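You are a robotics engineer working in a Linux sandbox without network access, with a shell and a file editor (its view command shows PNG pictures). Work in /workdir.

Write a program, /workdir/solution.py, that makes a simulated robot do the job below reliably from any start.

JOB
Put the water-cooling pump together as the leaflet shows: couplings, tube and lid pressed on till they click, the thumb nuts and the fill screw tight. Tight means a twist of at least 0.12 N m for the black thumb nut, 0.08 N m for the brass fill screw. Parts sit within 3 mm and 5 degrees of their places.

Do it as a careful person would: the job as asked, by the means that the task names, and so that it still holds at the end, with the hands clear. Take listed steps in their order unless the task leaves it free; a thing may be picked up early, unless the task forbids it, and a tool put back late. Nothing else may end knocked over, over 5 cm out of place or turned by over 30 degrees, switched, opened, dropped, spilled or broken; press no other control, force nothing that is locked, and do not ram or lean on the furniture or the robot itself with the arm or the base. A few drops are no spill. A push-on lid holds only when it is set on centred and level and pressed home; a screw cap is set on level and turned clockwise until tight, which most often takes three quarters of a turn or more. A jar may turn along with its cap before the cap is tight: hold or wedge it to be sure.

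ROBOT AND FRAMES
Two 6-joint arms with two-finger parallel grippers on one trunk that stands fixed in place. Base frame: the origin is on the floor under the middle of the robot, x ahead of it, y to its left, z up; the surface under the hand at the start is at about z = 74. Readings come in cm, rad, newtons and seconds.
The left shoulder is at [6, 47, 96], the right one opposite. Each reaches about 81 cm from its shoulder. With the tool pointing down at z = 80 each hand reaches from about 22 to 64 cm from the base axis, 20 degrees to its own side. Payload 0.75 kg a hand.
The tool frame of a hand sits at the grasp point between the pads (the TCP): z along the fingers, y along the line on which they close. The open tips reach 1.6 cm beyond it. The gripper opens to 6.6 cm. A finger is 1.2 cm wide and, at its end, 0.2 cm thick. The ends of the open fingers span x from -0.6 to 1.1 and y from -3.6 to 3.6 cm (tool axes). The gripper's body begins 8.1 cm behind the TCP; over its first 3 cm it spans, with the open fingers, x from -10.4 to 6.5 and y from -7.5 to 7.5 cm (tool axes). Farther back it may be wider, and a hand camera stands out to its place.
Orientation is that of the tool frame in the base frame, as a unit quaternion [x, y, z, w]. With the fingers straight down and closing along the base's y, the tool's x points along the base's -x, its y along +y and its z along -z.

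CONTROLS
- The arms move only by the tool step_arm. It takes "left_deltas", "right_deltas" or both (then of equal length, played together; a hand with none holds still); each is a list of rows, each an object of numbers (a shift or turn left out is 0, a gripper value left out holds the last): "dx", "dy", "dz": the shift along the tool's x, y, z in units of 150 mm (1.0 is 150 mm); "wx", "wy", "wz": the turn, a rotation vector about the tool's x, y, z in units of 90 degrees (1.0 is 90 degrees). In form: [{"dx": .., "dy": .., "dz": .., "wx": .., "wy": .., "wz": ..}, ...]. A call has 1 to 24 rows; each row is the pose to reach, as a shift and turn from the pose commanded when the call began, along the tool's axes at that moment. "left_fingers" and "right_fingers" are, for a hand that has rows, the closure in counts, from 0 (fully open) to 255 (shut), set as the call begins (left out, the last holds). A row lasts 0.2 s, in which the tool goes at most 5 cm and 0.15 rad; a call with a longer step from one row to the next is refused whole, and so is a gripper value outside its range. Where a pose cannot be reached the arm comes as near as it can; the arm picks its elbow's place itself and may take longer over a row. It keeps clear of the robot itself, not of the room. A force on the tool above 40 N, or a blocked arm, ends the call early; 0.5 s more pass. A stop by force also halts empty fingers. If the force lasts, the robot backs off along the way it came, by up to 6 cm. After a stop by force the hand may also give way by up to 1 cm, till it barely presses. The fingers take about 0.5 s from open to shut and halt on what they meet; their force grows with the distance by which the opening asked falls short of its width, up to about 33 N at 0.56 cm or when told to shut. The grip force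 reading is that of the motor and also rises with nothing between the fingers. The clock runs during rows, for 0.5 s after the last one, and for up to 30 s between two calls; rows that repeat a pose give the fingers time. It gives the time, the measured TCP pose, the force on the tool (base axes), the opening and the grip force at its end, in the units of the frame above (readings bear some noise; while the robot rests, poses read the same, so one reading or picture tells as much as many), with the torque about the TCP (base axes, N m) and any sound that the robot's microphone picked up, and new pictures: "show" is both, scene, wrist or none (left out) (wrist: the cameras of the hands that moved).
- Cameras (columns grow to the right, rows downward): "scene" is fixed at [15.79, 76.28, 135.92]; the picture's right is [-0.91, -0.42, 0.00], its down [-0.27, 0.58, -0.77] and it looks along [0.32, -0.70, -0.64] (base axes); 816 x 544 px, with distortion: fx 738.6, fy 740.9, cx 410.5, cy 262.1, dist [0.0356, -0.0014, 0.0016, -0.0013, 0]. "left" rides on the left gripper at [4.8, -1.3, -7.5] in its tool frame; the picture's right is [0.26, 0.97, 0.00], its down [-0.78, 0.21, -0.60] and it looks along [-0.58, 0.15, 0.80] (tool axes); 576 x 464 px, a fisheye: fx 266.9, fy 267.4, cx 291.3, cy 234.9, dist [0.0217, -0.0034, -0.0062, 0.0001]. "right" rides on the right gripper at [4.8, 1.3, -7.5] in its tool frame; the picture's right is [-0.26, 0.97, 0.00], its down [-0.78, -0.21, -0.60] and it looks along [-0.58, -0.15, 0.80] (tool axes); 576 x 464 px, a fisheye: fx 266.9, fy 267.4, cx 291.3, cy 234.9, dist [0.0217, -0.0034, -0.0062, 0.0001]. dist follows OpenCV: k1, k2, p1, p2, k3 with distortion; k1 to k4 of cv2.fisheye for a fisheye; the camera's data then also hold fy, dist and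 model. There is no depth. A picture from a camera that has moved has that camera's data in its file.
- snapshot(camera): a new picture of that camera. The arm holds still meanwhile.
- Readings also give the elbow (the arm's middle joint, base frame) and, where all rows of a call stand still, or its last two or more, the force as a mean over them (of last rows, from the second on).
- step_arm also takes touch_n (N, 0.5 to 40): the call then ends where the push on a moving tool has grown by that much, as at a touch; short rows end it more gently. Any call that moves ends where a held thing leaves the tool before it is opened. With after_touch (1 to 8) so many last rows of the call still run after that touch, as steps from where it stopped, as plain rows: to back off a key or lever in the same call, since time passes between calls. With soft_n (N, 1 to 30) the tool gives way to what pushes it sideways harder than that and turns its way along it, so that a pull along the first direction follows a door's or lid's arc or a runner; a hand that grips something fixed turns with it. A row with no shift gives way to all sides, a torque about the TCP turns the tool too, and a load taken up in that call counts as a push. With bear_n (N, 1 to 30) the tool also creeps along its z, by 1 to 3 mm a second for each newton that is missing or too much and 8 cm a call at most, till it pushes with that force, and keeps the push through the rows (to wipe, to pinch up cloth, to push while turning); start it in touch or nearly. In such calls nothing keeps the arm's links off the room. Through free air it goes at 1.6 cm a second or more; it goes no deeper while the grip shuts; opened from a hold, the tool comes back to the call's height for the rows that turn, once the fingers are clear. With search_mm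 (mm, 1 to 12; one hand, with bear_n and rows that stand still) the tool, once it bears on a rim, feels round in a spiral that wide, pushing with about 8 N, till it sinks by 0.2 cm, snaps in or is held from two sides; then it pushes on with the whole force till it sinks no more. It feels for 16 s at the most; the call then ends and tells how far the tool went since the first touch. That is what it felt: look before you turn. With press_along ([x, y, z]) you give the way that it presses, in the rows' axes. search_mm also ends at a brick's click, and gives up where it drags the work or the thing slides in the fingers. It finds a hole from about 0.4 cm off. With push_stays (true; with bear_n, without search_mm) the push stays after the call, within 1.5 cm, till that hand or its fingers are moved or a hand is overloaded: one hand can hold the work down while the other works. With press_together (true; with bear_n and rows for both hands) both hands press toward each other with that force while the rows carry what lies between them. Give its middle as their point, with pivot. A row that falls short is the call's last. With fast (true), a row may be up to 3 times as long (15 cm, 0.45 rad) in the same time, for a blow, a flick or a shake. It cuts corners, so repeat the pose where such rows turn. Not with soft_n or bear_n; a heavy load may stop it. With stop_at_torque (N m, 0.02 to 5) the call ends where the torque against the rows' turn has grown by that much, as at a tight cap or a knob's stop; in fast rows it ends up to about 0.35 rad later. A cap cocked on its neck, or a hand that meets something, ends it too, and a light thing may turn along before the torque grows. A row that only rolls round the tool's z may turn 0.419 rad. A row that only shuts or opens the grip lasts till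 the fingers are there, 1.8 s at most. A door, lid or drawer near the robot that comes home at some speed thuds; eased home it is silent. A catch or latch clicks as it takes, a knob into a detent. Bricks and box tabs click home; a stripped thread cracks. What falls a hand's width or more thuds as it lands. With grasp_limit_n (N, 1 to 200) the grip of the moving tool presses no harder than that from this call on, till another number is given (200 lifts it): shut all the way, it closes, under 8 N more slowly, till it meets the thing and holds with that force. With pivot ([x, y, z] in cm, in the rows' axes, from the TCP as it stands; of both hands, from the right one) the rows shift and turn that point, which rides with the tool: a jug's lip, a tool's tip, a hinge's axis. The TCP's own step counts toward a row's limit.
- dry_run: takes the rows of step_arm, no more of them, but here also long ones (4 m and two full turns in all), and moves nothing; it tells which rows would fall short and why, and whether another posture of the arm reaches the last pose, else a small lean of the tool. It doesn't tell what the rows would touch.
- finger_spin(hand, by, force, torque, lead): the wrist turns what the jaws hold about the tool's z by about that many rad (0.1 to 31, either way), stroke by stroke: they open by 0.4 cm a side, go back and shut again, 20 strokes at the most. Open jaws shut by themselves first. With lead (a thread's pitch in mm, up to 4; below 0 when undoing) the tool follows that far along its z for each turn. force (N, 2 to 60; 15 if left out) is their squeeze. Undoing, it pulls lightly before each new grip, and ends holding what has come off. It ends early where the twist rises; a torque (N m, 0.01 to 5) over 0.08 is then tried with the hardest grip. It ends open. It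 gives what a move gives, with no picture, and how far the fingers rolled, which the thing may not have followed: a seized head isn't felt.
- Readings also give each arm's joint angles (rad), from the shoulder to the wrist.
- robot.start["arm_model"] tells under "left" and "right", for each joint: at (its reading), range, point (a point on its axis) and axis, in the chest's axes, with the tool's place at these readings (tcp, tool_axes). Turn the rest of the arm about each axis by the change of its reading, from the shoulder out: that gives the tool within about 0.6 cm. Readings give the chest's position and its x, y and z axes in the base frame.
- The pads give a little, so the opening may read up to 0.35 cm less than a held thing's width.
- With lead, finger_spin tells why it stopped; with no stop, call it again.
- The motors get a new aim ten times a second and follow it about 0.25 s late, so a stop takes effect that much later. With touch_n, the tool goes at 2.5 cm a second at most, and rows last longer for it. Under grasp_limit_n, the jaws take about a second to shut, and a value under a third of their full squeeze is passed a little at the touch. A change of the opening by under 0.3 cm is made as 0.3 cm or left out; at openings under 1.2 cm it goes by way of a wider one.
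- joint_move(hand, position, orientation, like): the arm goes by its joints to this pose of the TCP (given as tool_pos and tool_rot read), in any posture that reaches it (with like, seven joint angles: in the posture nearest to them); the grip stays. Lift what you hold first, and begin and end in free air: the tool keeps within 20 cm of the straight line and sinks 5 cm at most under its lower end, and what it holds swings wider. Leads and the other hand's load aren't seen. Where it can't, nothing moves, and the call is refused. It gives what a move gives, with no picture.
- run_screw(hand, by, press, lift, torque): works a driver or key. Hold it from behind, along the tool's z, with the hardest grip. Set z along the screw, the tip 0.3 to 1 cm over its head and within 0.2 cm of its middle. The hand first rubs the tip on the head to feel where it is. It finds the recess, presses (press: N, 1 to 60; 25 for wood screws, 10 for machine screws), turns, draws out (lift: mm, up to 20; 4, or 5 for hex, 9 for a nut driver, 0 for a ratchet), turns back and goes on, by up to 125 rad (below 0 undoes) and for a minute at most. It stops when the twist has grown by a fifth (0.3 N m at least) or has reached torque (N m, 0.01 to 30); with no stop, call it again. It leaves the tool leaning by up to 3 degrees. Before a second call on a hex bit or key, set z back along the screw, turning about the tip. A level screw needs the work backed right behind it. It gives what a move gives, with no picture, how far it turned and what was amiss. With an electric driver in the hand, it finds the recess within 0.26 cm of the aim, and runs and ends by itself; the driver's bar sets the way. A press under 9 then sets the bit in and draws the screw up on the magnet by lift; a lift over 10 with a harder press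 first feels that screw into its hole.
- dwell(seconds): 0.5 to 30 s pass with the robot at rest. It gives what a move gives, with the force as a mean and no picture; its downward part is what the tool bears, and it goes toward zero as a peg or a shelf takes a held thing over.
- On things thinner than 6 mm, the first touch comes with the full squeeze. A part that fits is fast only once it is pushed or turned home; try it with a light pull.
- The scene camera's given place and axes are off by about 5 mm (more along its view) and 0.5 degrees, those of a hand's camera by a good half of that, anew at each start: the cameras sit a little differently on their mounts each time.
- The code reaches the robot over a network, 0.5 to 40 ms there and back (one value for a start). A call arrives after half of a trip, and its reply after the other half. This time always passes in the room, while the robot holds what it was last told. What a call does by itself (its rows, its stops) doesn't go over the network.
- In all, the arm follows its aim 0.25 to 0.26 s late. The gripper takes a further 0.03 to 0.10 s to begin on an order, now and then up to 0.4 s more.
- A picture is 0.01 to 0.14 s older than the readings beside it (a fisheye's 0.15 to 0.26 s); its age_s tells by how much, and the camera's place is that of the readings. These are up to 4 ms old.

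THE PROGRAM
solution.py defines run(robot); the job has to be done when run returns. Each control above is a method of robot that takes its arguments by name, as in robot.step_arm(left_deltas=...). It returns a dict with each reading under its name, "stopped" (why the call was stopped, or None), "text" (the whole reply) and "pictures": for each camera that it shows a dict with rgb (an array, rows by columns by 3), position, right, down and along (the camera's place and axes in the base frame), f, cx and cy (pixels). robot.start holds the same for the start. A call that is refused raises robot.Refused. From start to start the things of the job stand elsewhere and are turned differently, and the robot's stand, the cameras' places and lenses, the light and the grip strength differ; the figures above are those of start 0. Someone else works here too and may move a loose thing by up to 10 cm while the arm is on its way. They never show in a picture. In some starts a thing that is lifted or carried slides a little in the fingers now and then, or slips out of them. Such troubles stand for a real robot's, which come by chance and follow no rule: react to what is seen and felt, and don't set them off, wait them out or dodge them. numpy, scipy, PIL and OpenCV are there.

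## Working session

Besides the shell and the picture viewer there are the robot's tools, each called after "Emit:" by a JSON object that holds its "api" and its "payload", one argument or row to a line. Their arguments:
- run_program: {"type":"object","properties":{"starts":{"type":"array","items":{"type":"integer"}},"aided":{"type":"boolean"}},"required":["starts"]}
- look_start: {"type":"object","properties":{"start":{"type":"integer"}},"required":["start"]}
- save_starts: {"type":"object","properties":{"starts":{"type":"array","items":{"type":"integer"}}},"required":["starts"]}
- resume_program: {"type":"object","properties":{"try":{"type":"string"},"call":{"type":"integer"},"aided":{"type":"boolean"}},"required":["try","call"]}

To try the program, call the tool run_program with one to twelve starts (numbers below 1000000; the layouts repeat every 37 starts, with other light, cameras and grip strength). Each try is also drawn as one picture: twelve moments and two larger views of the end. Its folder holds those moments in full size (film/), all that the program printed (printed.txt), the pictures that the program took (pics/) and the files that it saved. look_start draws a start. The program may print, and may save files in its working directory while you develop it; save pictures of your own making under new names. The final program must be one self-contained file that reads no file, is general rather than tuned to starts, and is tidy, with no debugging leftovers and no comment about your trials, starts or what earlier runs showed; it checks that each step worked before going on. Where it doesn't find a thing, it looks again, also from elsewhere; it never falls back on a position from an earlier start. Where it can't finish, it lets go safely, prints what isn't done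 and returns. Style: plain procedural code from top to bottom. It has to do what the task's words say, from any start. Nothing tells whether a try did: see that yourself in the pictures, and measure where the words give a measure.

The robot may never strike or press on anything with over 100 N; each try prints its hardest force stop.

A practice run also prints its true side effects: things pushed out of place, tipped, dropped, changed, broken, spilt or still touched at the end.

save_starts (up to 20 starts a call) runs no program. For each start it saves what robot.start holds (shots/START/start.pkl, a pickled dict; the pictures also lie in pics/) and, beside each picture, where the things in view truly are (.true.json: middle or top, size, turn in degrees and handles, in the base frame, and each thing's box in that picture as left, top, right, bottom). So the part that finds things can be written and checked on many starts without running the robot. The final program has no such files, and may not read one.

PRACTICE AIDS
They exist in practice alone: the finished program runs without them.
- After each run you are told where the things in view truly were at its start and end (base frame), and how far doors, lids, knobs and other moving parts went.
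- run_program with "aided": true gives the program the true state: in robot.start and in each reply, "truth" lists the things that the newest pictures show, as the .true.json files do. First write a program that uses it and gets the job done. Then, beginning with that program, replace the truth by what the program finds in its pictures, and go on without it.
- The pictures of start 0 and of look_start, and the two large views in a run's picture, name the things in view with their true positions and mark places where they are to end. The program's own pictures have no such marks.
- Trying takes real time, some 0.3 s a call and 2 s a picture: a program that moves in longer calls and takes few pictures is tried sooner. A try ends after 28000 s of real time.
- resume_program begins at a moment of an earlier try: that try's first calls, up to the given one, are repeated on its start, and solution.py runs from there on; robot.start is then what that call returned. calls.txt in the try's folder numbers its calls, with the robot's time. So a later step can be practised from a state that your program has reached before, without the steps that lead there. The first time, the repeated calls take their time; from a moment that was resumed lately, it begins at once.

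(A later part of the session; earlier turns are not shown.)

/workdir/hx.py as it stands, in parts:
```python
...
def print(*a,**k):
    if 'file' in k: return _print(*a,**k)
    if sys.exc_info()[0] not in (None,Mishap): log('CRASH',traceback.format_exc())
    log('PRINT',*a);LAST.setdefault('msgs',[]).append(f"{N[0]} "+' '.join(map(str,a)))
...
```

View /workdir/v/b.png

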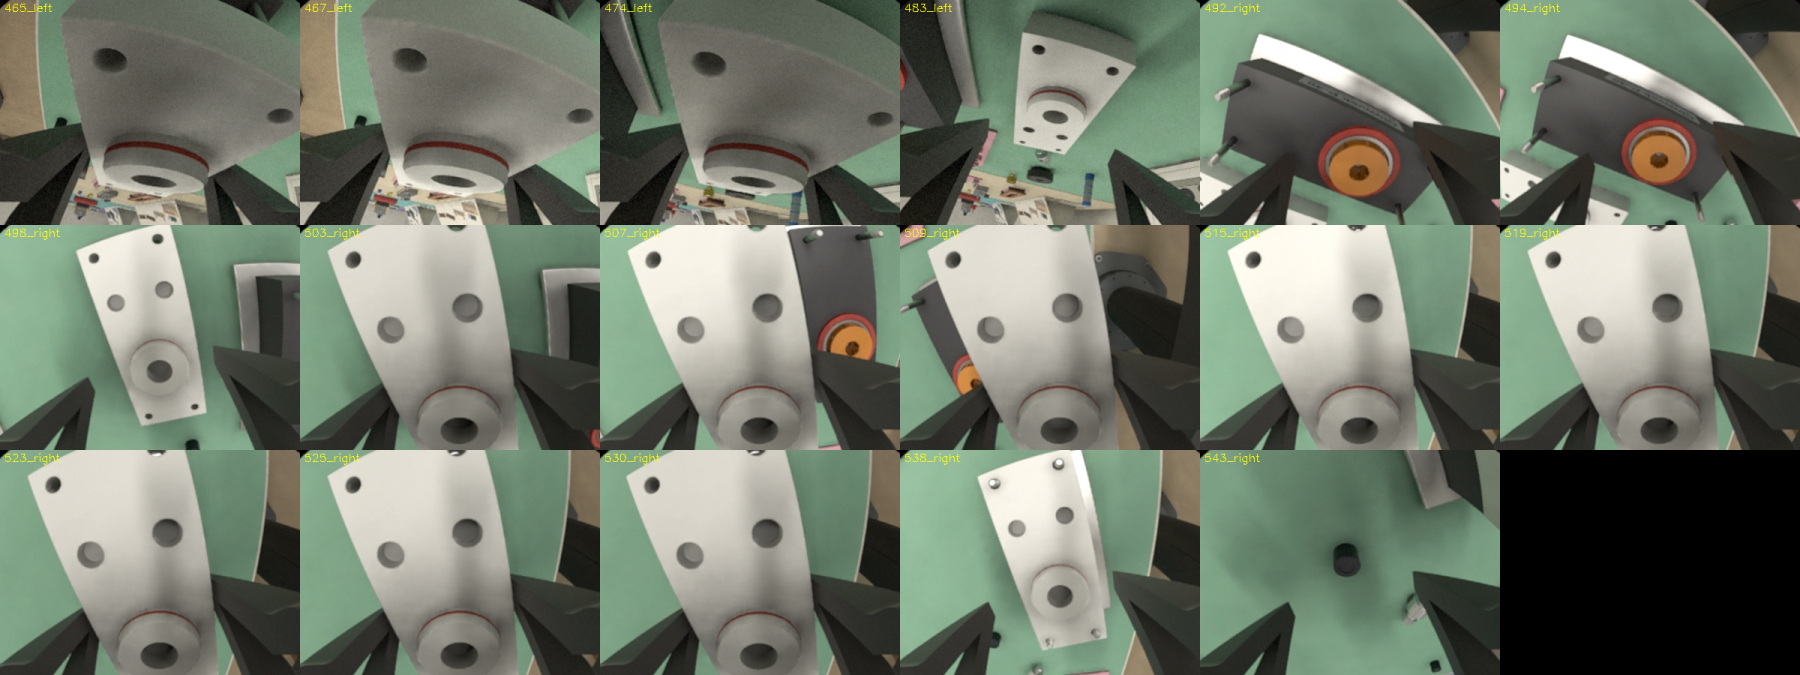

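View /workdir/v/a.png

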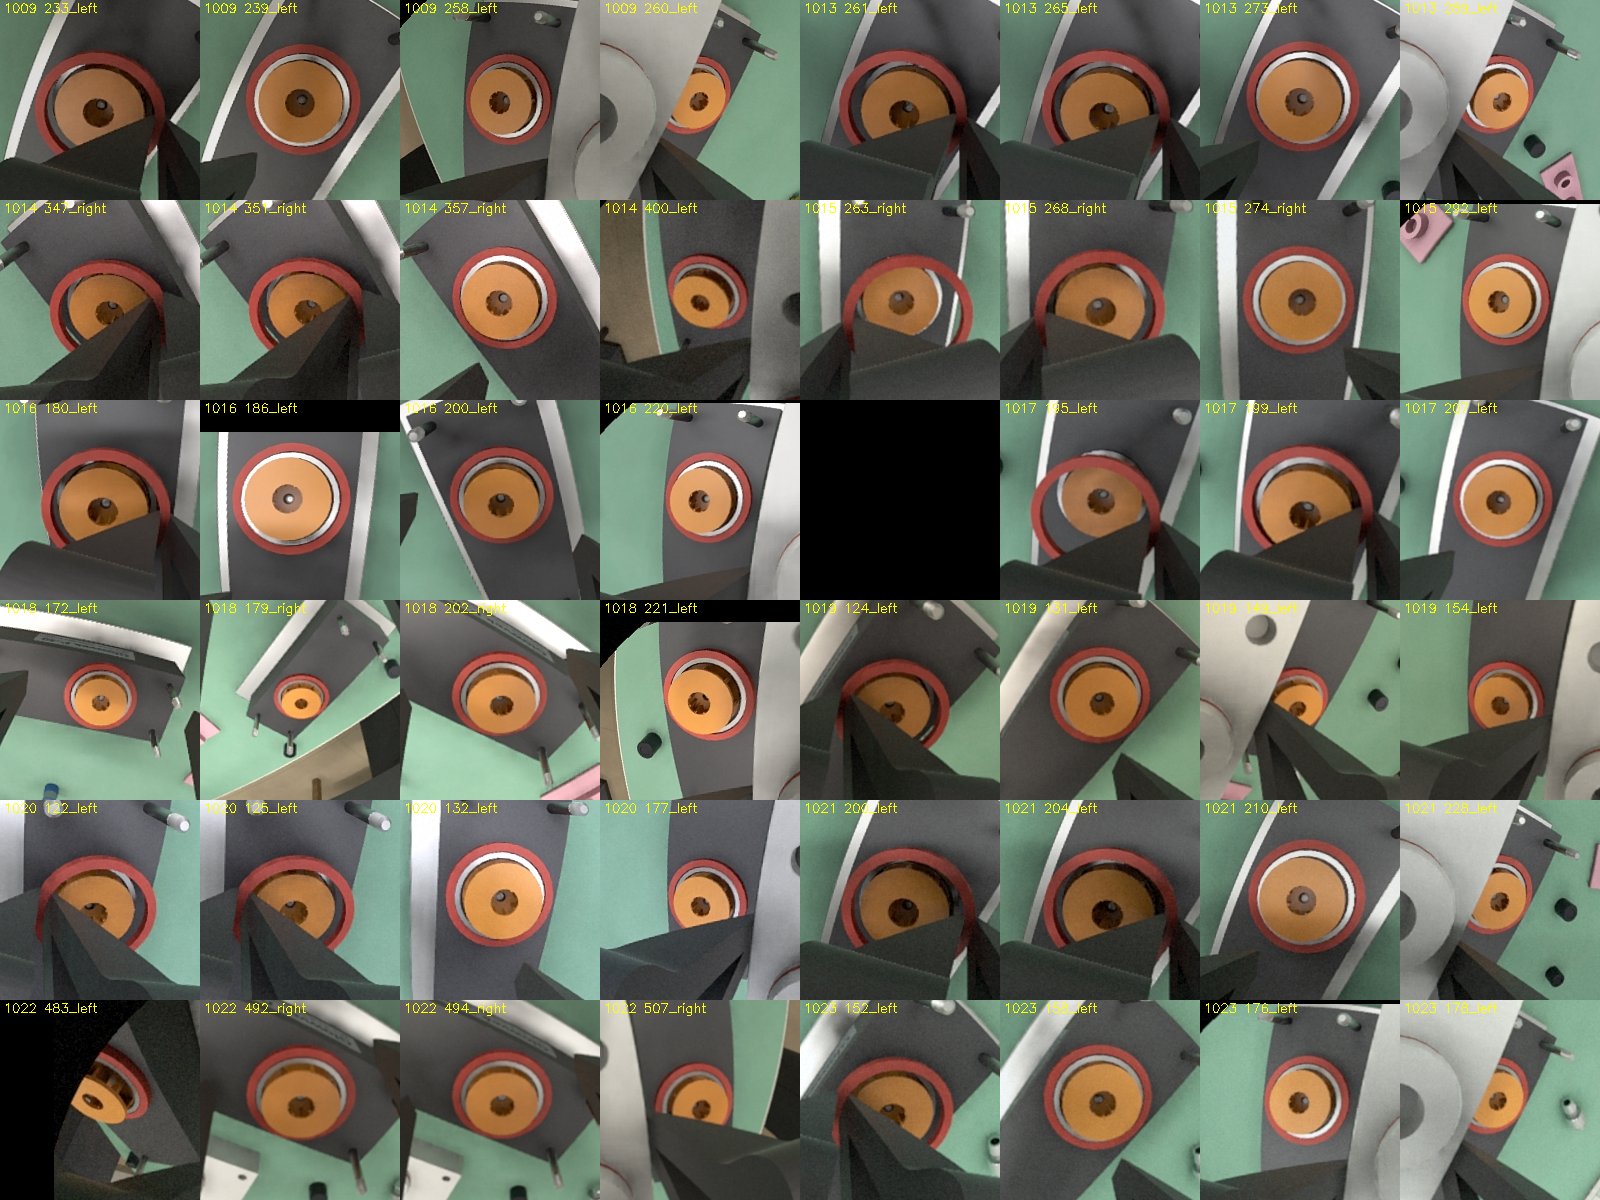

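```bash
cd /workdir && head -c 1200 runs/058_start1013/calls.txt; echo; echo ...; tail -n 25 runs/058_start1013/calls.txt | cut -c1-220; echo; for s in 1009 1013 1014 1015 1016 1017 1018 1019 1020 1021 1022 1023; do echo "$s snap $(grep -ci 'snap[^s]' runs/058_start$s/calls.txt) thud $(grep -ci thud runs/058_start$s/calls.txt) crack $(grep -ci crack runs/058_start$s/calls.txt) left-tool $(grep -ci 'left the tool' runs/058_start$s/calls.txt)"; done
```

```text
1 3.6 s step_arm
2 6.1 s step_arm
3 6.6 s snapshot
4 9.2 s step_arm
5 9.7 s snapshot
6 12.8 s step_arm
7 13.4 s snapshot
8 17.9 s step_arm
9 18.4 s snapshot
10 23.2 s step_arm
11 23.7 s snapshot
12 26.1 s step_arm
13 26.6 s snapshot
14 29.5 s step_arm
15 30.0 s snapshot
16 34.8 s step_arm
17 35.3 s snapshot
18 40.6 s step_arm
19 43.5 s step_arm
20 44.0 s snapshot
21 47.4 s step_arm
22 47.9 s snapshot
23 52.6 s step_arm
24 56.2 s step_arm
25 56.7 s snapshot
26 59.2 s step_arm
27 59.8 s snapshot
28 62.9 s step_arm
29 63.4 s snapshot
30 68.0 s step_arm
31 68.5 s snapshot
32 73.2 s step_arm
33 73.8 s snapshot
34 76.1 s step_arm
35 76.6 s snapshot
36 79.6 s step_arm
37 80.1 s snapshot
38 84.8 s step_arm
39 85.4 s snapshot
40 90.7 s step_arm
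41 93.5 s step_arm
42 94.0 s snapshot
43 97.3 s step_arm
44 97.8 s snapshot
45 127.9 s dry_run
46 128.1 s dry_run
47 133.0 s step_arm
48 135.2 s step_arm
49 135.7 s snapshot
50 136.9 s step_arm
51 138.6 s step_arm
52 140.1 s step_arm
53 141.4 s step_arm
54 143.1 s step_arm
55 143.7 s snapshot
56 146.7 s step_arm
57 148.0 s step_arm
58 148.5 s snapshot
59 150.1 s step_arm
60 151.7 s step_arm
61 152.4 s step_arm
62 153.5 s step_arm
63 155.2 s step_arm

...
1260 2113.3 s step_arm
1261 2115.9 s step_arm
1262 2116.6 s step_arm
1263 2117.7 s step_arm
1264 2118.2 s snapshot
1265 2119.7 s step_arm
1266 2121.0 s step_arm
1267 2122.3 s step_arm
1268 2123.0 s step_arm
1269 2124.1 s step_arm
1270 2124.6 s snapshot
1271 2125.9 s step_arm
1272 2127.3 s step_arm
1273 2128.2 s step_arm
1274 2128.9 s step_arm
1275 2130.1 s step_arm
1276 2130.6 s snapshot
1277 2132.2 s step_arm
1278 2133.5 s step_arm
1279 2134.5 s step_arm
1280 2135.2 s step_arm
1281 2136.3 s step_arm
1282 2138.1 s step_arm
1283 2140.2 s step_arm
1284 2145.0 s step_arm

1009 snap 0 thud 0 crack 0 left-tool 0
1013 snap 0 thud 0 crack 0 left-tool 0
1014 snap 0 thud 0 crack 0 left-tool 0
1015 snap 0 thud 0 crack 0 left-tool 0
1016 snap 0 thud 0 crack 0 left-tool 0
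1017 snap 0 thud 0 crack 0 left-tool 0
1018 snap 0 thud 0 crack 0 left-tool 0
1019 snap 0 thud 0 crack 0 left-tool 0
1020 snap 0 thud 0 crack 0 left-tool 0
1021 snap 0 thud 0 crack 0 left-tool 0
1022 snap 0 thud 0 crack 0 left-tool 0
1023 snap 0 thud 0 crack 0 left-tool 0
```

```bash
cd /workdir && sed -n '/^def press_home/,/^def review/p' solution.py
```

```text
def press_home(hand, T, entered):
    """Pushes ever harder until there is a click, while the wrist keeps the tool over its final pose T."""
    arm = ARM[hand]
    for force in np.arange(1, 34, 1.5):
        here = shifted(tool(hand), -0.06 * Z)
        aim, miss = pressing(hand, here, force), gap(here, T)
        if miss[2] > 0.9 or force > 12 and -miss[2] > entered:
            break
        steer = np.linalg.solve(jacobian(hand, arm["q"] + arm["zero"])[:2, 3:5], miss[:2])
        aim[3:5] += steer + np.clip(steer / 0.002, -1, 1) * FRICTION[3:5]
        play(hand, [aim] * 2)
        if STATE["clicked"] or norm(arm["force"]) > 34:
            break
    ease = 0.7 * np.sign(jacobian(hand, arm["q"])[2]) * FRICTION * [0, 1, 1, 0, 0, 0]
    play(hand, [arm["q"] - SAG, arm["q"] - SAG + ease, arm["q"] - SAG + ease])
    return STATE["clicked"]


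def press_lid(hand, local):
    """Lets go of the lid, which stands in the tube, and pushes it home with the fingertips."""
    R, head = tool(hand)[:3, :3], at(THINGS["body"] @ local, SHAPES["lid"][-1]["z"][1] * Z)
    T = frame(head - R @ [0.35, 0, 1.6], R)
    release(hand, MOUNTING["lid"]["opening"])
    move(hand, shifted(T, 1.5 * Z), 0.7)
    open_to(hand, 3.0)
    settle(hand, shifted(T, 1.0 * Z))
    move(hand, shifted(T, 0.4 * Z), 0.5)
    try:
        if not press_home(hand, T, 1.0):
            raise Mishap("the lid does not click")
    finally:
        rise(hand, 1.0, 0.7)
    return True


def roll(hand, by, rate, **options):
    """Rolls the wrist by this angle. Returns how far it got, and whether a torque stopped it."""
    arm = ARM[hand]
    start, count = arm["q"][5], min(24, int(abs(by) / rate) + 1)
    rows = [{"wz": float(by * (k + 1) / count / (90 * DEG))} for k in range(count)]
    stopped = call("step_arm", **{hand + "_deltas": rows}, **options)["stopped"]
    arm["aim"] = arm["q"].copy() if stopped else arm["aim"] + by * np.eye(6)[5]
    return arm["q"][5] - start, "torque" in (stopped or "")


def resists(hand):
    """Whether a thread holds the part in the fingers against a light pull."""
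    before = tool(hand)
    move(hand, shifted(before, 0.55 * Z), 0.5)
    held = tool(hand)[2, 3] - before[2, 3] + 0.04 * ARM[hand]["force"][2] < 0.08
    move(hand, before, 0.5)
    return held


def insert(name, hand, local, nudge):
    """One try at setting the held part into its seat. True if it went in."""
    part = kind(name)
    start, depth, entered = DESCENT[part]
    if offset(name)[2] > HOVER[part] > start + 1:
        line_up(name, hand, local, HOVER[part], (0, 0), 0.25)
    line_up(name, hand, local, start, nudge)
    reached = sink(name, hand, depth) if depth < start else start
    if part in PRESSED:
        done = STATE["clicked"] or press_home(hand, over_seat(hand, local, 0, nudge), entered)
        if part == "lid" and not done and offset(name)[2] < entered:
            done = press_lid(hand, local)
    elif part in THREADED:
        turned = roll(hand, ROLL - ARM[hand]["aim"][5], 0.3, stop_at_torque=0.08)[0]
        check_width(hand)
        done = resists(hand) and offset(name)[2] < entered
        if done:
            TURNED[name] = turned
    else:
        done = reached < entered and (part != "top" or sink(name, hand, -0.2) < 0.22)
    if not done:
        rise(hand, start + 0.4 - offset(name)[2], 0.5)
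    return done


def centre_ring(hand, pic):
    """While the ring hangs on the collar, nudges it to the middle between the fingers. Returns the last picture."""
    for _ in range(4):
        follow_pump(pic, 6)
        seat, world = at(THINGS["body"], SEATS["ring"]), scenery("ring")
        P, score, _, _ = refit(pic, "ring", frame(seat), (0.3, 0.25, 0.1, 0.02), 8)
        THINGS["ring"] = P
        off = P[:3, 3] - seat
        if score < 0.5 or norm(P[:2, 2]) + 0.1 * norm(off[:2]) + 0.3 * off[2] < 0.075:
            break
        low = unit((P[:3, 2] + 0.15 * off) * [1, 1, 0])
        T = min((frame(seat - 0.1 * low - R @ [0.35, 0, 1.7], R) for R in map(pointing, YAWS)),
                key=lambda T: strain(hand, shifted(T, 0.3 * Z), 6.2, world) + 6 * abs(T[:3, 0] @ low))
        open_to(hand, 6.2)
        travel(hand, shifted(T, 1.8 * Z))
        settle(hand, shifted(T, 0.6 * Z), 0.1)
        move(hand, shifted(tool(hand), (T[2, 3] - tool(hand)[2, 3]) * Z), 0.5)
        open_to(hand, 4.85)
        open_to(hand, 6.2)
        pic = step_back(hand, "ring")
    return pic


def sits(hand, pic, name):
    """Whether the picture shows the part on its seat. If not, it counts as lost."""
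    MOUNTED.pop(name, None)
    if name == "ring":
        pic = centre_ring(hand, pic)
    follow_pump(pic, 6)
    P = THINGS["body"] @ frame(SEATS[name])
    score = refit(pic, name, P, (0.08, 0.04, 0.015, 0.01))[1]
    THINGS[name], rival, _, _ = refit(pic, name, P, (0.3, 0.25, 0.1, 0.02), 8)
    forget(name)
    if score > max(CONVINCING[kind(name)] - 0.15, rival - 0.15):
        MOUNTED[name] = np.array(SEATS[name], float)
    return name in MOUNTED


def mount(name, hand):
    part, STATE["clicked"] = kind(name), False
    local = approach(name, hand)
    nudges = NUDGES[:1] if part == "coupling" else NUDGES  # a failed push tips a coupling in the fingers
    try:
        if not any(insert(name, hand, local, nudge) for nudge in nudges):
            give_up(name, hand, "the %s does not go in")
    except Mishap:
        if not (part in PRESSED and STATE["clicked"] or name in TURNED):
            raise
    release(hand, {"ring": 0.9, "impeller": 4.4}.get(part, MOUNTING[part]["opening"]))
    THINGS[name] = THINGS["body"] @ local
    if part in PRESSED + THREADED:
        MOUNTED[name] = np.array(SEATS[name], float)
        del THINGS[name]
        if part in PRESSED:
            rise(hand, 1.5, 0.7)
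    elif not sits(hand, step_back(hand, name), name):
        raise Mishap("the %s does not sit right" % name)


def regrip(name, hand, pad):
    """Shuts the fingers afresh on a part that its thread holds. False if they miss it."""
    grip, R = MOUNTING[kind(name)], pointing(heading(-tool(hand)[:3, 0]))
    follow_pump(look(hand), 6)
    settle(hand, frame(at(THINGS["body"], MOUNTED[name] + grip["point"]) - R @ [pad, 0, grip["pad"][1]], R), 0.12)
    shut(hand, 200)
    return abs(ARM[hand]["width"] - 2 * SHAPES[kind(name)][-1]["r"]) < 0.4


def screw_down(name):
    """Turns a part that its thread holds, in long strokes while it runs freely, then in short ones until tight."""
    (angle, length, torques), grip = THREADS[kind(name)], MOUNTING[kind(name)]
    point = at(THINGS["body"], MOUNTED[name] + grip["point"])
    hand = min(seat_hands(name, THINGS["body"]) or HANDS, key=lambda h: norm(tool(h)[:3, 3] - point))
    arm, stops, beyond, misses = ARM[hand], 0, 0, 0
    if norm(tool(hand)[:3, 3] - point) > 2:
        travel(hand, frame(point + 4 * Z, pointing(radial(hand, point))))
        open_to(hand, grip["opening"])
        follow_pump(look(hand), 14)
    for _ in range(30):
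        left = angle - TURNED[name]
        MOUNTED[name] = SEATS[name] + length * max(0, left) / angle * Z
        free = left > 0.7 and not stops
        by = min(left - 0.3, 2 * ROLL) if free else 0.55
        if arm["aim"][5] + by > ROLL:
            roll(hand, -ROLL - arm["aim"][5], 0.41)
        misses = 0 if regrip(name, hand, 0.05 if free else 0.22) else misses + 1
        if not misses:
            turned, stopped = roll(hand, by, 0.4 if free else 0.125, stop_at_torque=torques[stops])
            TURNED[name] += turned
            stops = stops + stopped if stopped or left < 1.5 else 0
            beyond += stops > 1
        release(hand, grip["opening"])
        if stops == len(torques) or beyond > 4:
            MOUNTED[name] = np.array(SEATS[name], float)
            del TURNED[name]
            return rise(hand, 2.0, 1.0)
        if misses > 2:
            THINGS[name] = THINGS["body"] @ frame(MOUNTED.pop(name))
            forget(name)
            del TURNED[name]
            raise Mishap("the %s is not on its thread" % name)
    if not (regrip(name, hand, 0.35) and resists(hand)):
        THINGS[name] = THINGS["body"] @ frame(SEATS[name] + length * Z)
        del MOUNTED[name], TURNED[name]
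        STATE["loose"] = name
    release(hand, grip["opening"])
    raise Mishap("the %s does not get tight" % name)


# ---------------------------------------------------------------- the job

def survey_poses():
    return [(hand, frame((x, side * y, z), pointing(side * yaw * DEG, pitch * DEG)))
            for hand, side in zip(HANDS, (1, -1)) for x, y, z, yaw, pitch in SURVEY]


def wake(robot):
    for knowledge in (STATE, ARM, THINGS, MOUNTED, TURNED, LAST_SEEN, HUNCHES, UNSEEN, OBSTACLES, FAILED, BARRED):
        knowledge.clear()
    STATE.update(robot=robot, busy=None, clicked=False)
    for hand in HANDS:
        read_arm_model(robot.start, hand)
    read(robot.start)
    for hand in HANDS:
        ARM[hand]["aim"] = ARM[hand]["q"] - SAG


def survey():
    """Looks the table over with both hands, learns their errors and finds the things."""
    shots = []
    for hand, T in survey_poses():
        with contextlib.suppress(Mishap):
            if STATE["busy"] != hand:
                move(other(hand), home(other(hand)), 3.5, arc=True)
                STATE["busy"] = hand
            move(hand, T, 3.5, arc=True)
            shots.append(shoot(hand))
    for hand in HANDS:
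        find_mount(hand, [shot for shot in shots if shot["hand"] == hand])
    pics = [develop(shot) for shot in shots]
    calibrate(pics)
    map_table(pics)
    inventory(pics, 3)


def search(name):
    """Looks for a thing, first around where it seemed to be or was last seen, then everywhere."""
    likely = HUNCHES.pop(name, (0, LAST_SEEN.get(name, frame(40 * X))))[1]
    centre, busy, pics = np.r_[likely[:2, 3], TABLE], STATE["busy"], []
    points = centre + np.array([r * way(yaw) for r in (3, 7, 11) for yaw in YAWS])
    views = sorted(survey_poses(),
                   key=lambda view: -(in_view(*view, points) / np.linalg.norm(points - view[1][:3, 3], axis=1)).sum())
    near = min(HANDS, key=lambda hand: max(stretch(hand, centre), 60 + (hand != busy)))
    yaws = radial(near, centre) + np.array([0, -70, 70]) * DEG
    views[:0] = [(near, frame(centre - 3 * way(yaw), pointing(yaw))) for yaw in yaws]
    floor = TABLE + 13 + 7 * (name == "body" and "strainer" in MOUNTED)
    rise(busy, floor - tool(busy)[2, 3])
    for count, (hand, T) in enumerate(views, 1):
        held, poses = ARM[hand]["held"], (lifted(hand, T, floor + up) for up in (0, 4, 8, 12))
        T = next((U for U in poses if U is not None and from_trunk(U) > 0.5
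                  and room(scenery(held), U, loaded_points(hand)) > 1.5), None)
        with contextlib.suppress(Mishap):
            if T is not None:
                travel(hand, T)
                if not held:
                    open_wide(hand)
                pics.append(look(hand))
                pics[-1]["free"][covered(pics[-1], [(shape_of(held), THINGS[held])] if held else [])] = 0
        if count in (3, 7, 13, len(views)):
            gone = {thing: THINGS.pop(thing) for thing in list(THINGS) if count > 3 and is_gone(pics, thing)}
            inventory(pics, 3 if count > 3 else 1)
            THINGS.update({**gone, **THINGS})
            if name in THINGS:
                return
    score, P = HUNCHES.get(name, (0, likely))
    if score < CONVINCING[kind(name)] - 0.13 or norm(gap(likely, P)[:3]) > 1:
        raise Mishap("the %s is nowhere to be seen" % name)
    THINGS[name] = P


def has_entered(name):
    return norm(offset(name) / [0.4, 0.4, DESCENT[kind(name)][0] - 0.4]) < 1


def recover():
    """Brings the hands to rest, clear of the work, after a mishap."""
    hand = STATE["busy"]
    arm = ARM[hand]
    play(hand, [arm["q"] - SAG] * 5)
    name = arm["held"]
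    if name and arm["width"] < 0.15:
        forget(name)
    elif name == "body" or name and "body" in THINGS and has_entered(name):
        release(hand, arm["plan"]["opening"])
    elif name:
        arm["girth"] = arm["width"]
    elif arm["width"] < 2.4:
        open_to(hand, arm["width"] + 1.2)
    rise(hand, 3)


def review(name):
```

```bash
cd /workdir && ls runs/058_start1013/pics | grep png | sort -n | tail -50 | sed 's/.png//' | tr '\n' ' '; echo; for s in 1017 1023; do ls runs/058_start$s/pics | grep png | sort -n | tail -62 | sed 's/.png//' | tr '\n' ' '; echo; done
cat > multi.py <<'E'
import sys,glob,os,cv2,numpy as np
rows=[];cols=8
for spec in sys.argv[1:]:
    run,a,b=spec.split(':');a=int(a);b=int(b)
    F=[f for f in sorted(glob.glob(f'runs/{run}/pics/*.png'),key=lambda f:int(os.path.basename(f).split('_')[0])) if a<=int(os.path.basename(f).split('_')[0])<=b and 'scene' not in f]
    ims=[]
    for f in F:
        im=(255*(cv2.imread(f)[:340,68:508]/255.)**.75).astype(np.uint8);im=cv2.resize(im,(242,187),interpolation=cv2.INTER_AREA);cv2.putText(im,run[-4:]+' '+os.path.basename(f)[:-4],(3,12),0,.42,(0,255,255),1);ims.append(im)
    while len(ims)%cols: ims.append(ims[0]*0)
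    rows+=[np.hstack(ims[i:i+cols]) for i in range(0,len(ims),cols)]
cv2.imwrite('v/a.png',np.vstack(rows))
E
python multi.py 058_start1013:1090:1220 058_start1014:245:335 058_start1018:130:202
```

```text
990_right 1015_right 1022_right 1025_right 1034_right 1039_right 1047_right 1052_right 1056_right 1083_right 1089_right 1095_right 1098_right 1106_right 1111_right 1118_right 1123_right 1134_right 1139_right 1145_right 1150_right 1152_right 1156_right 1160_right 1164_right 1185_right 1191_right 1199_right 1201_right 1204_right 1208_right 1215_right 1220_right 1224_right 1228_right 1232_right 1236_right 1259_right 1268_right 1273_right 1277_right 1285_right 1294_right 1302_right 1309_right 1317_right 1324_right 1332_right 1338_right 1344_right 
860_right 864_right 868_right 890_right 896_right 900_right 909_right 915_right 922_right 927_right 937_right 943_right 952_right 957_right 961_right 965_right 969_right 993_right 999_right 1004_right 1008_right 1012_right 1020_right 1026_left 1033_left 1035_left 1040_left 1046_right 1052_left 1060_left 1064_left 1074_left 1081_right 1090_right 1094_right 1096_right 1100_right 1118_left 1125_left 1129_left 1138_left 1146_right 1154_right 1158_right 1162_right 1164_right 1166_right 1170_right 1189_right 1198_right 1204_right 1208_right 1212_right 1220_right 1228_right 1236_right 1243_right 1250_right 1256_right 1265_right 1271_right 1278_right 
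902_left 906_left 910_left 914_left 939_right 947_right 951_right 960_right 965_right 973_right 977_right 986_right 993_left 1004_left 1010_left 1014_left 1042_left 1050_left 1054_left 1057_left 1059_left 1063_left 1066_left 1074_left 1080_right 1086_right 1088_right 1091_right 1096_left 1102_right 1109_right 1114_right 1124_right 1132_left 1141_left 1145_left 1147_left 1149_left 1152_left 1156_left 1159_left 1181_right 1188_right 1192_right 1201_right 1208_left 1215_left 1219_left 1221_left 1241_left 1247_left 1252_left 1254_left 1263_left 1272_left 1281_left 1290_left 1299_left 1305_left 1311_left 1317_left 1323_left 
```

View /workdir/v/a.png

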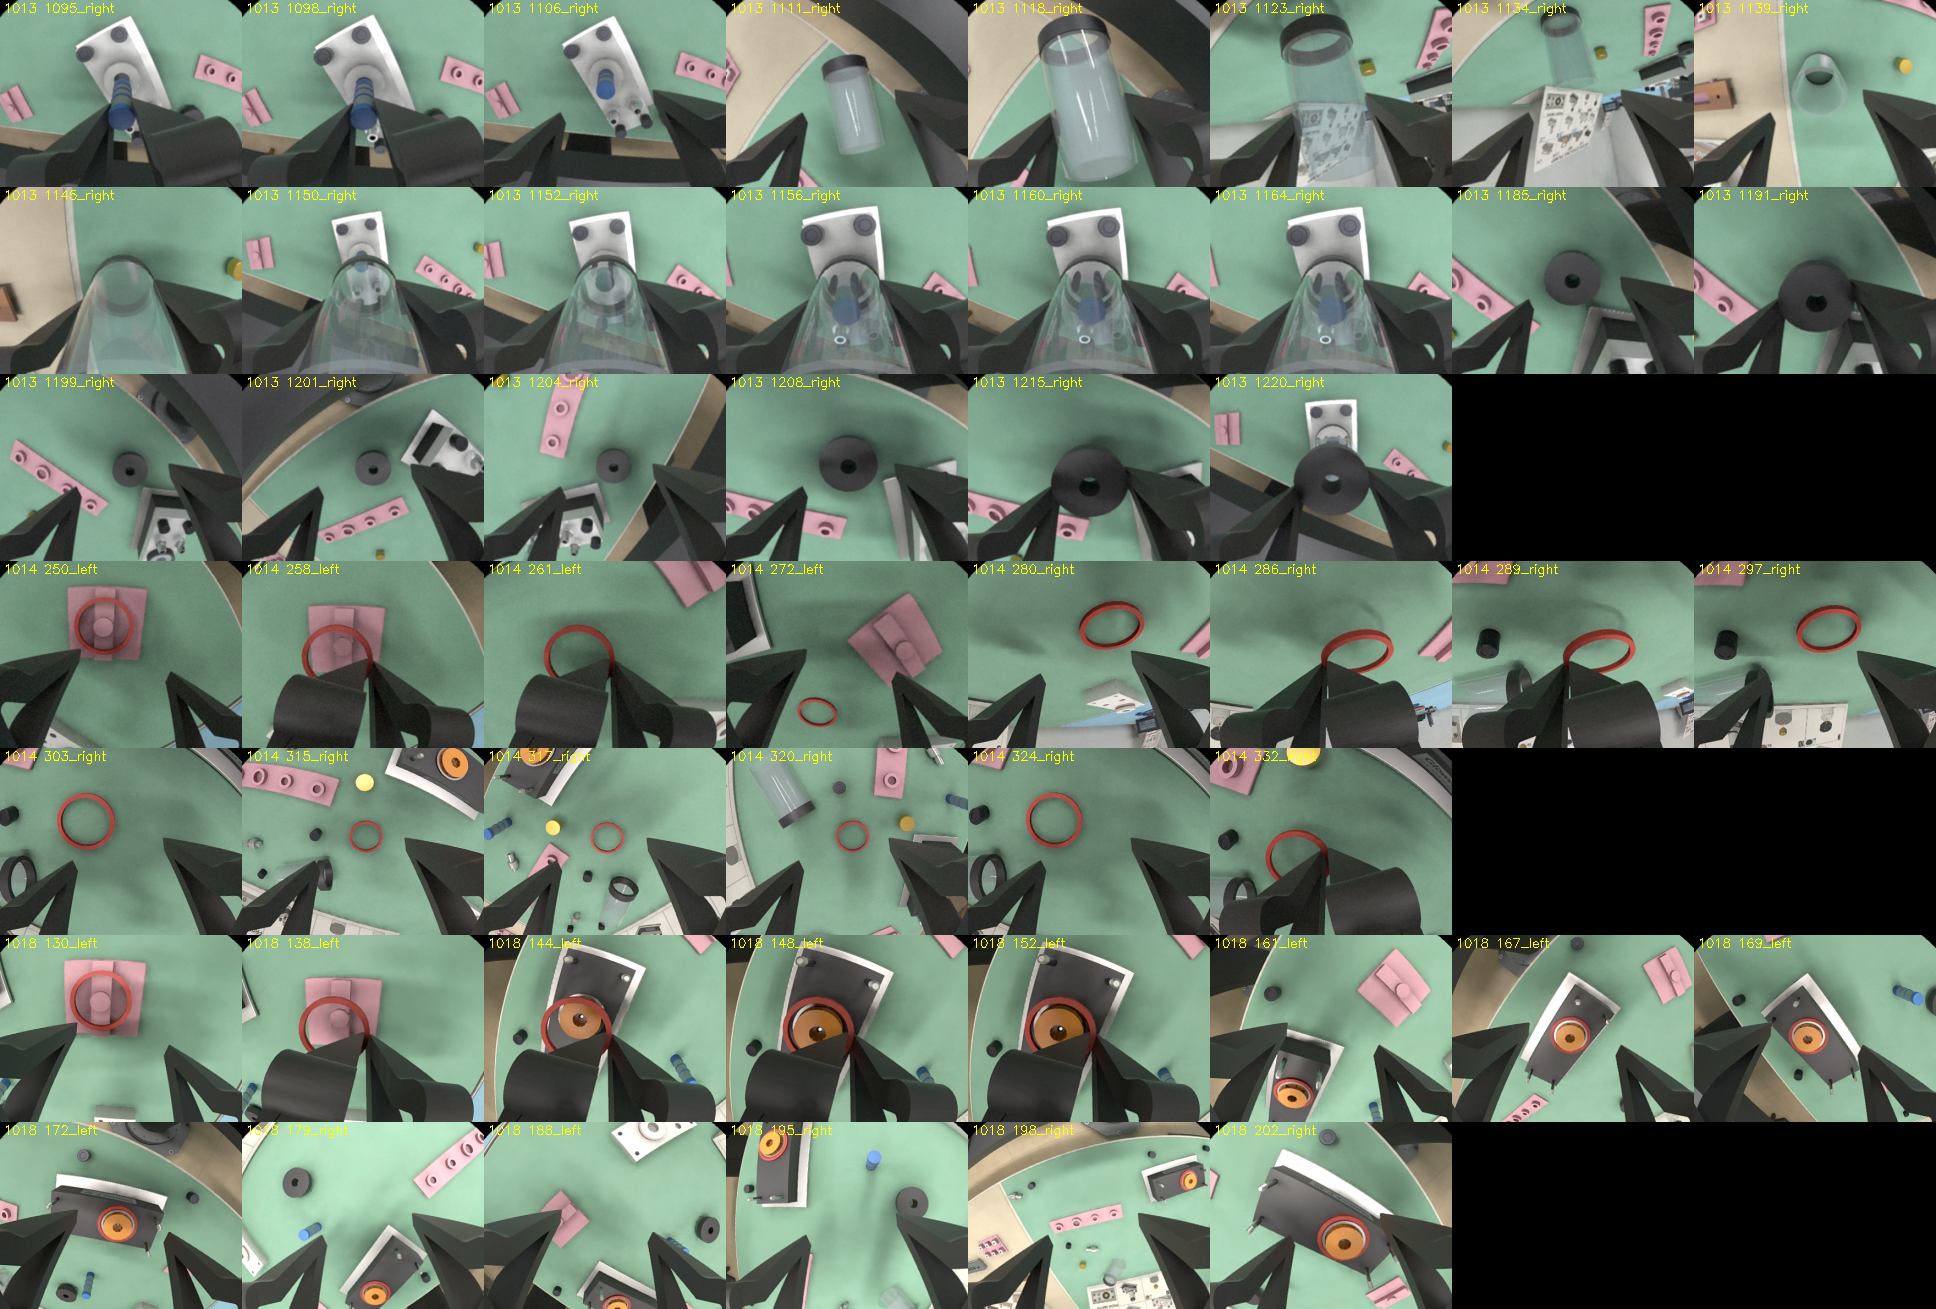

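```bash
cd /workdir && python multi.py 058_start1017:990:1100 058_start1023:1072:1160; grep -n -i -E "start [0-9]|trial|debug|TODO|run [0-9]|earlier|truth|open\(|pickle|imwrite|import " solution.py | head -30; grep -c "print(" solution.py; grep -n "print(" solution.py; sed -n 1,25p solution.py
```

```text
9:import contextlib
10:import functools
11:import itertools
12:import re
13:import time
15:import cv2
16:import numpy as np
17:from scipy.spatial.transform import Rotation
3
2439:            print("%s: %s" % (name, setback))
2452:    print("Not done: " + ", ".join(undone()) if undone() else "The pump is assembled.")
2460:        print("The table can't be made out: %s" % setback)
"""Puts the water-cooling pump together as the leaflet shows.

Both hand cameras survey the table. Models of the parts, fitted to the edges in the pictures, give the parts' poses and
the errors of the arms. Each part is then stood up where need be, taken, centred over its seat by the camera and set in,
pressed till it clicks or turned till it is tight. What slips or is moved is searched for, and its step is begun anew.

Lengths are in cm and angles in rad; a pose is a 4 x 4 matrix in the base frame.
"""
import contextlib
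import functools
import itertools
import re
import time

import cv2
import numpy as np
from scipy.spatial.transform import Rotation

cv2.setNumThreads(1)

X, Y, Z = np.eye(3)
DEG = np.pi / 180
YAWS = np.arange(24) * 15 * DEG
```

View /workdir/v/a.png

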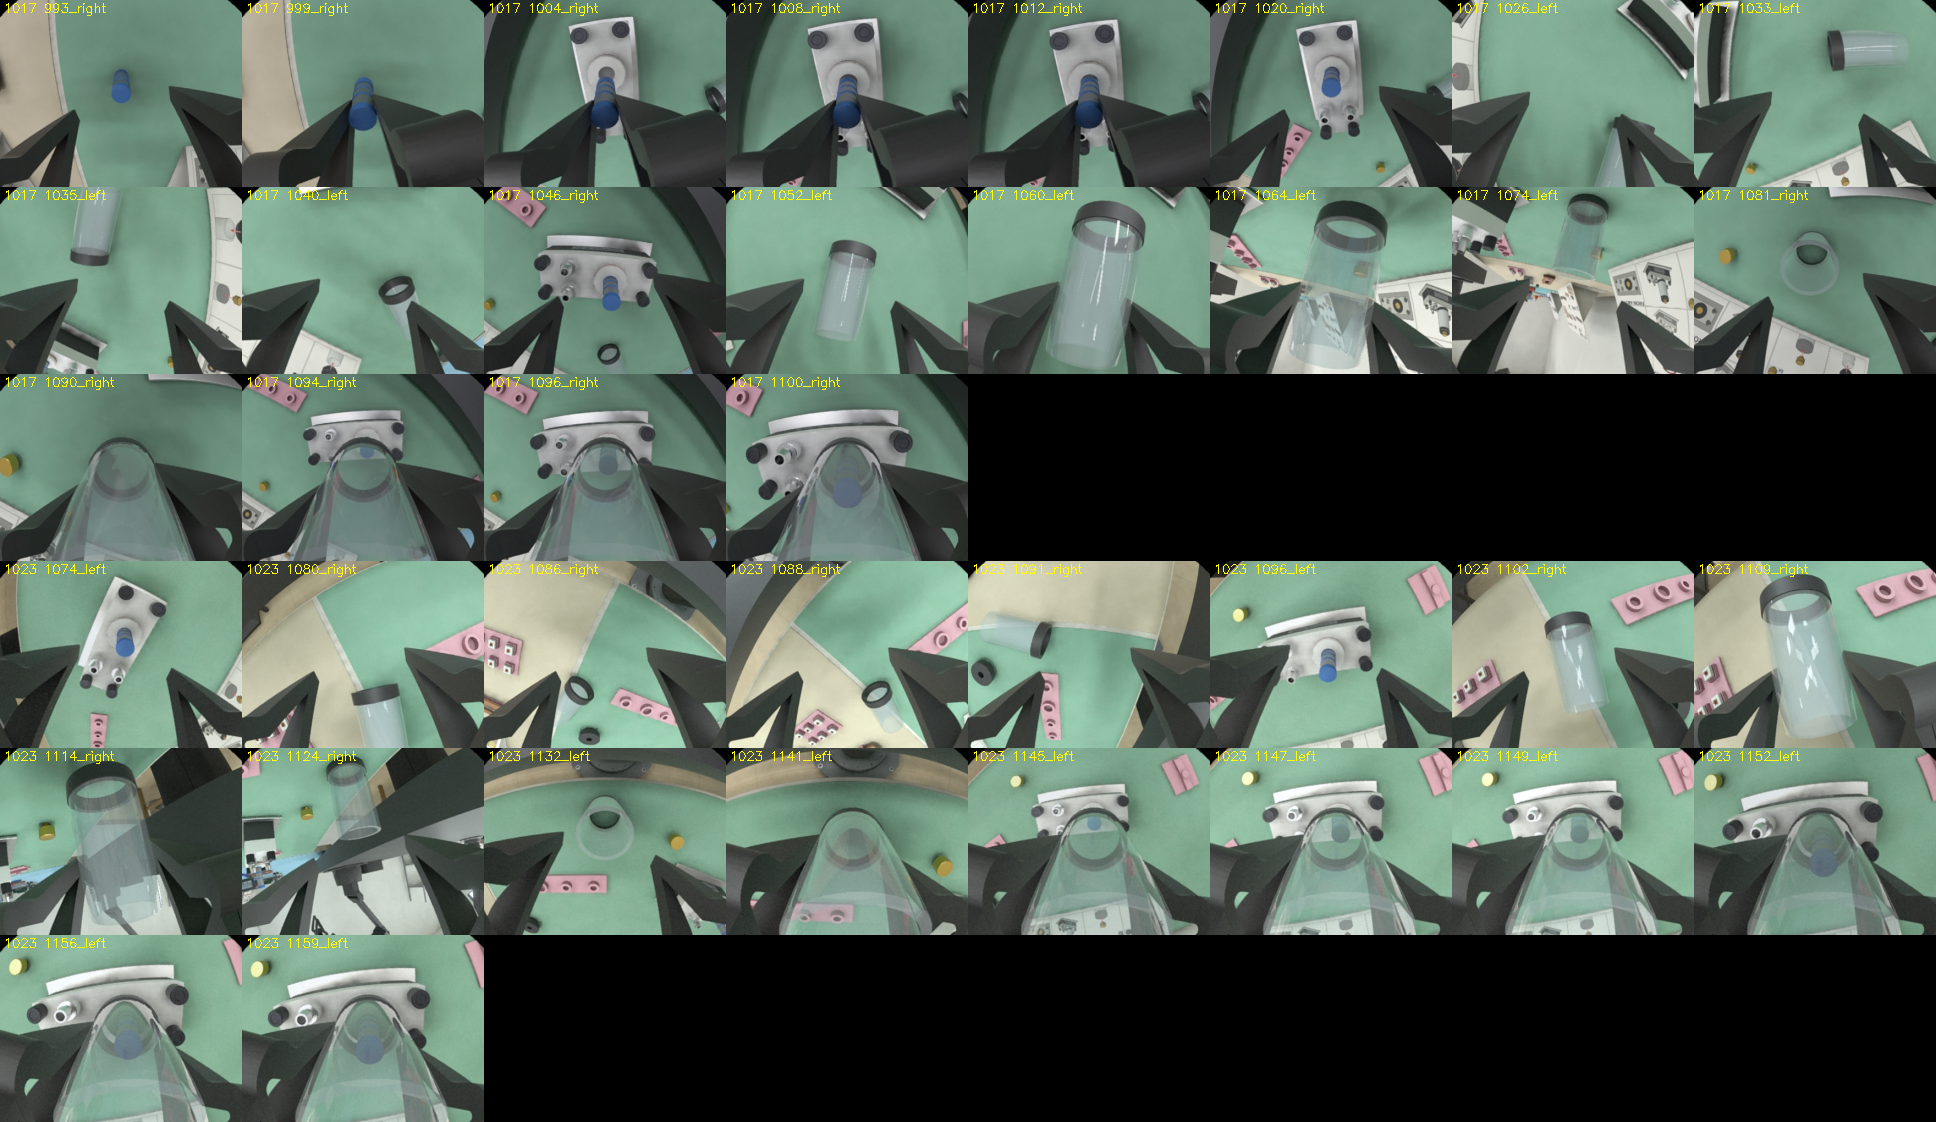

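```bash
cd /workdir; cmp solution.py final_v12.py; df -h /workdir | tail -1
```

```text
/dev/vda        252G   17G   65G  21% /
```

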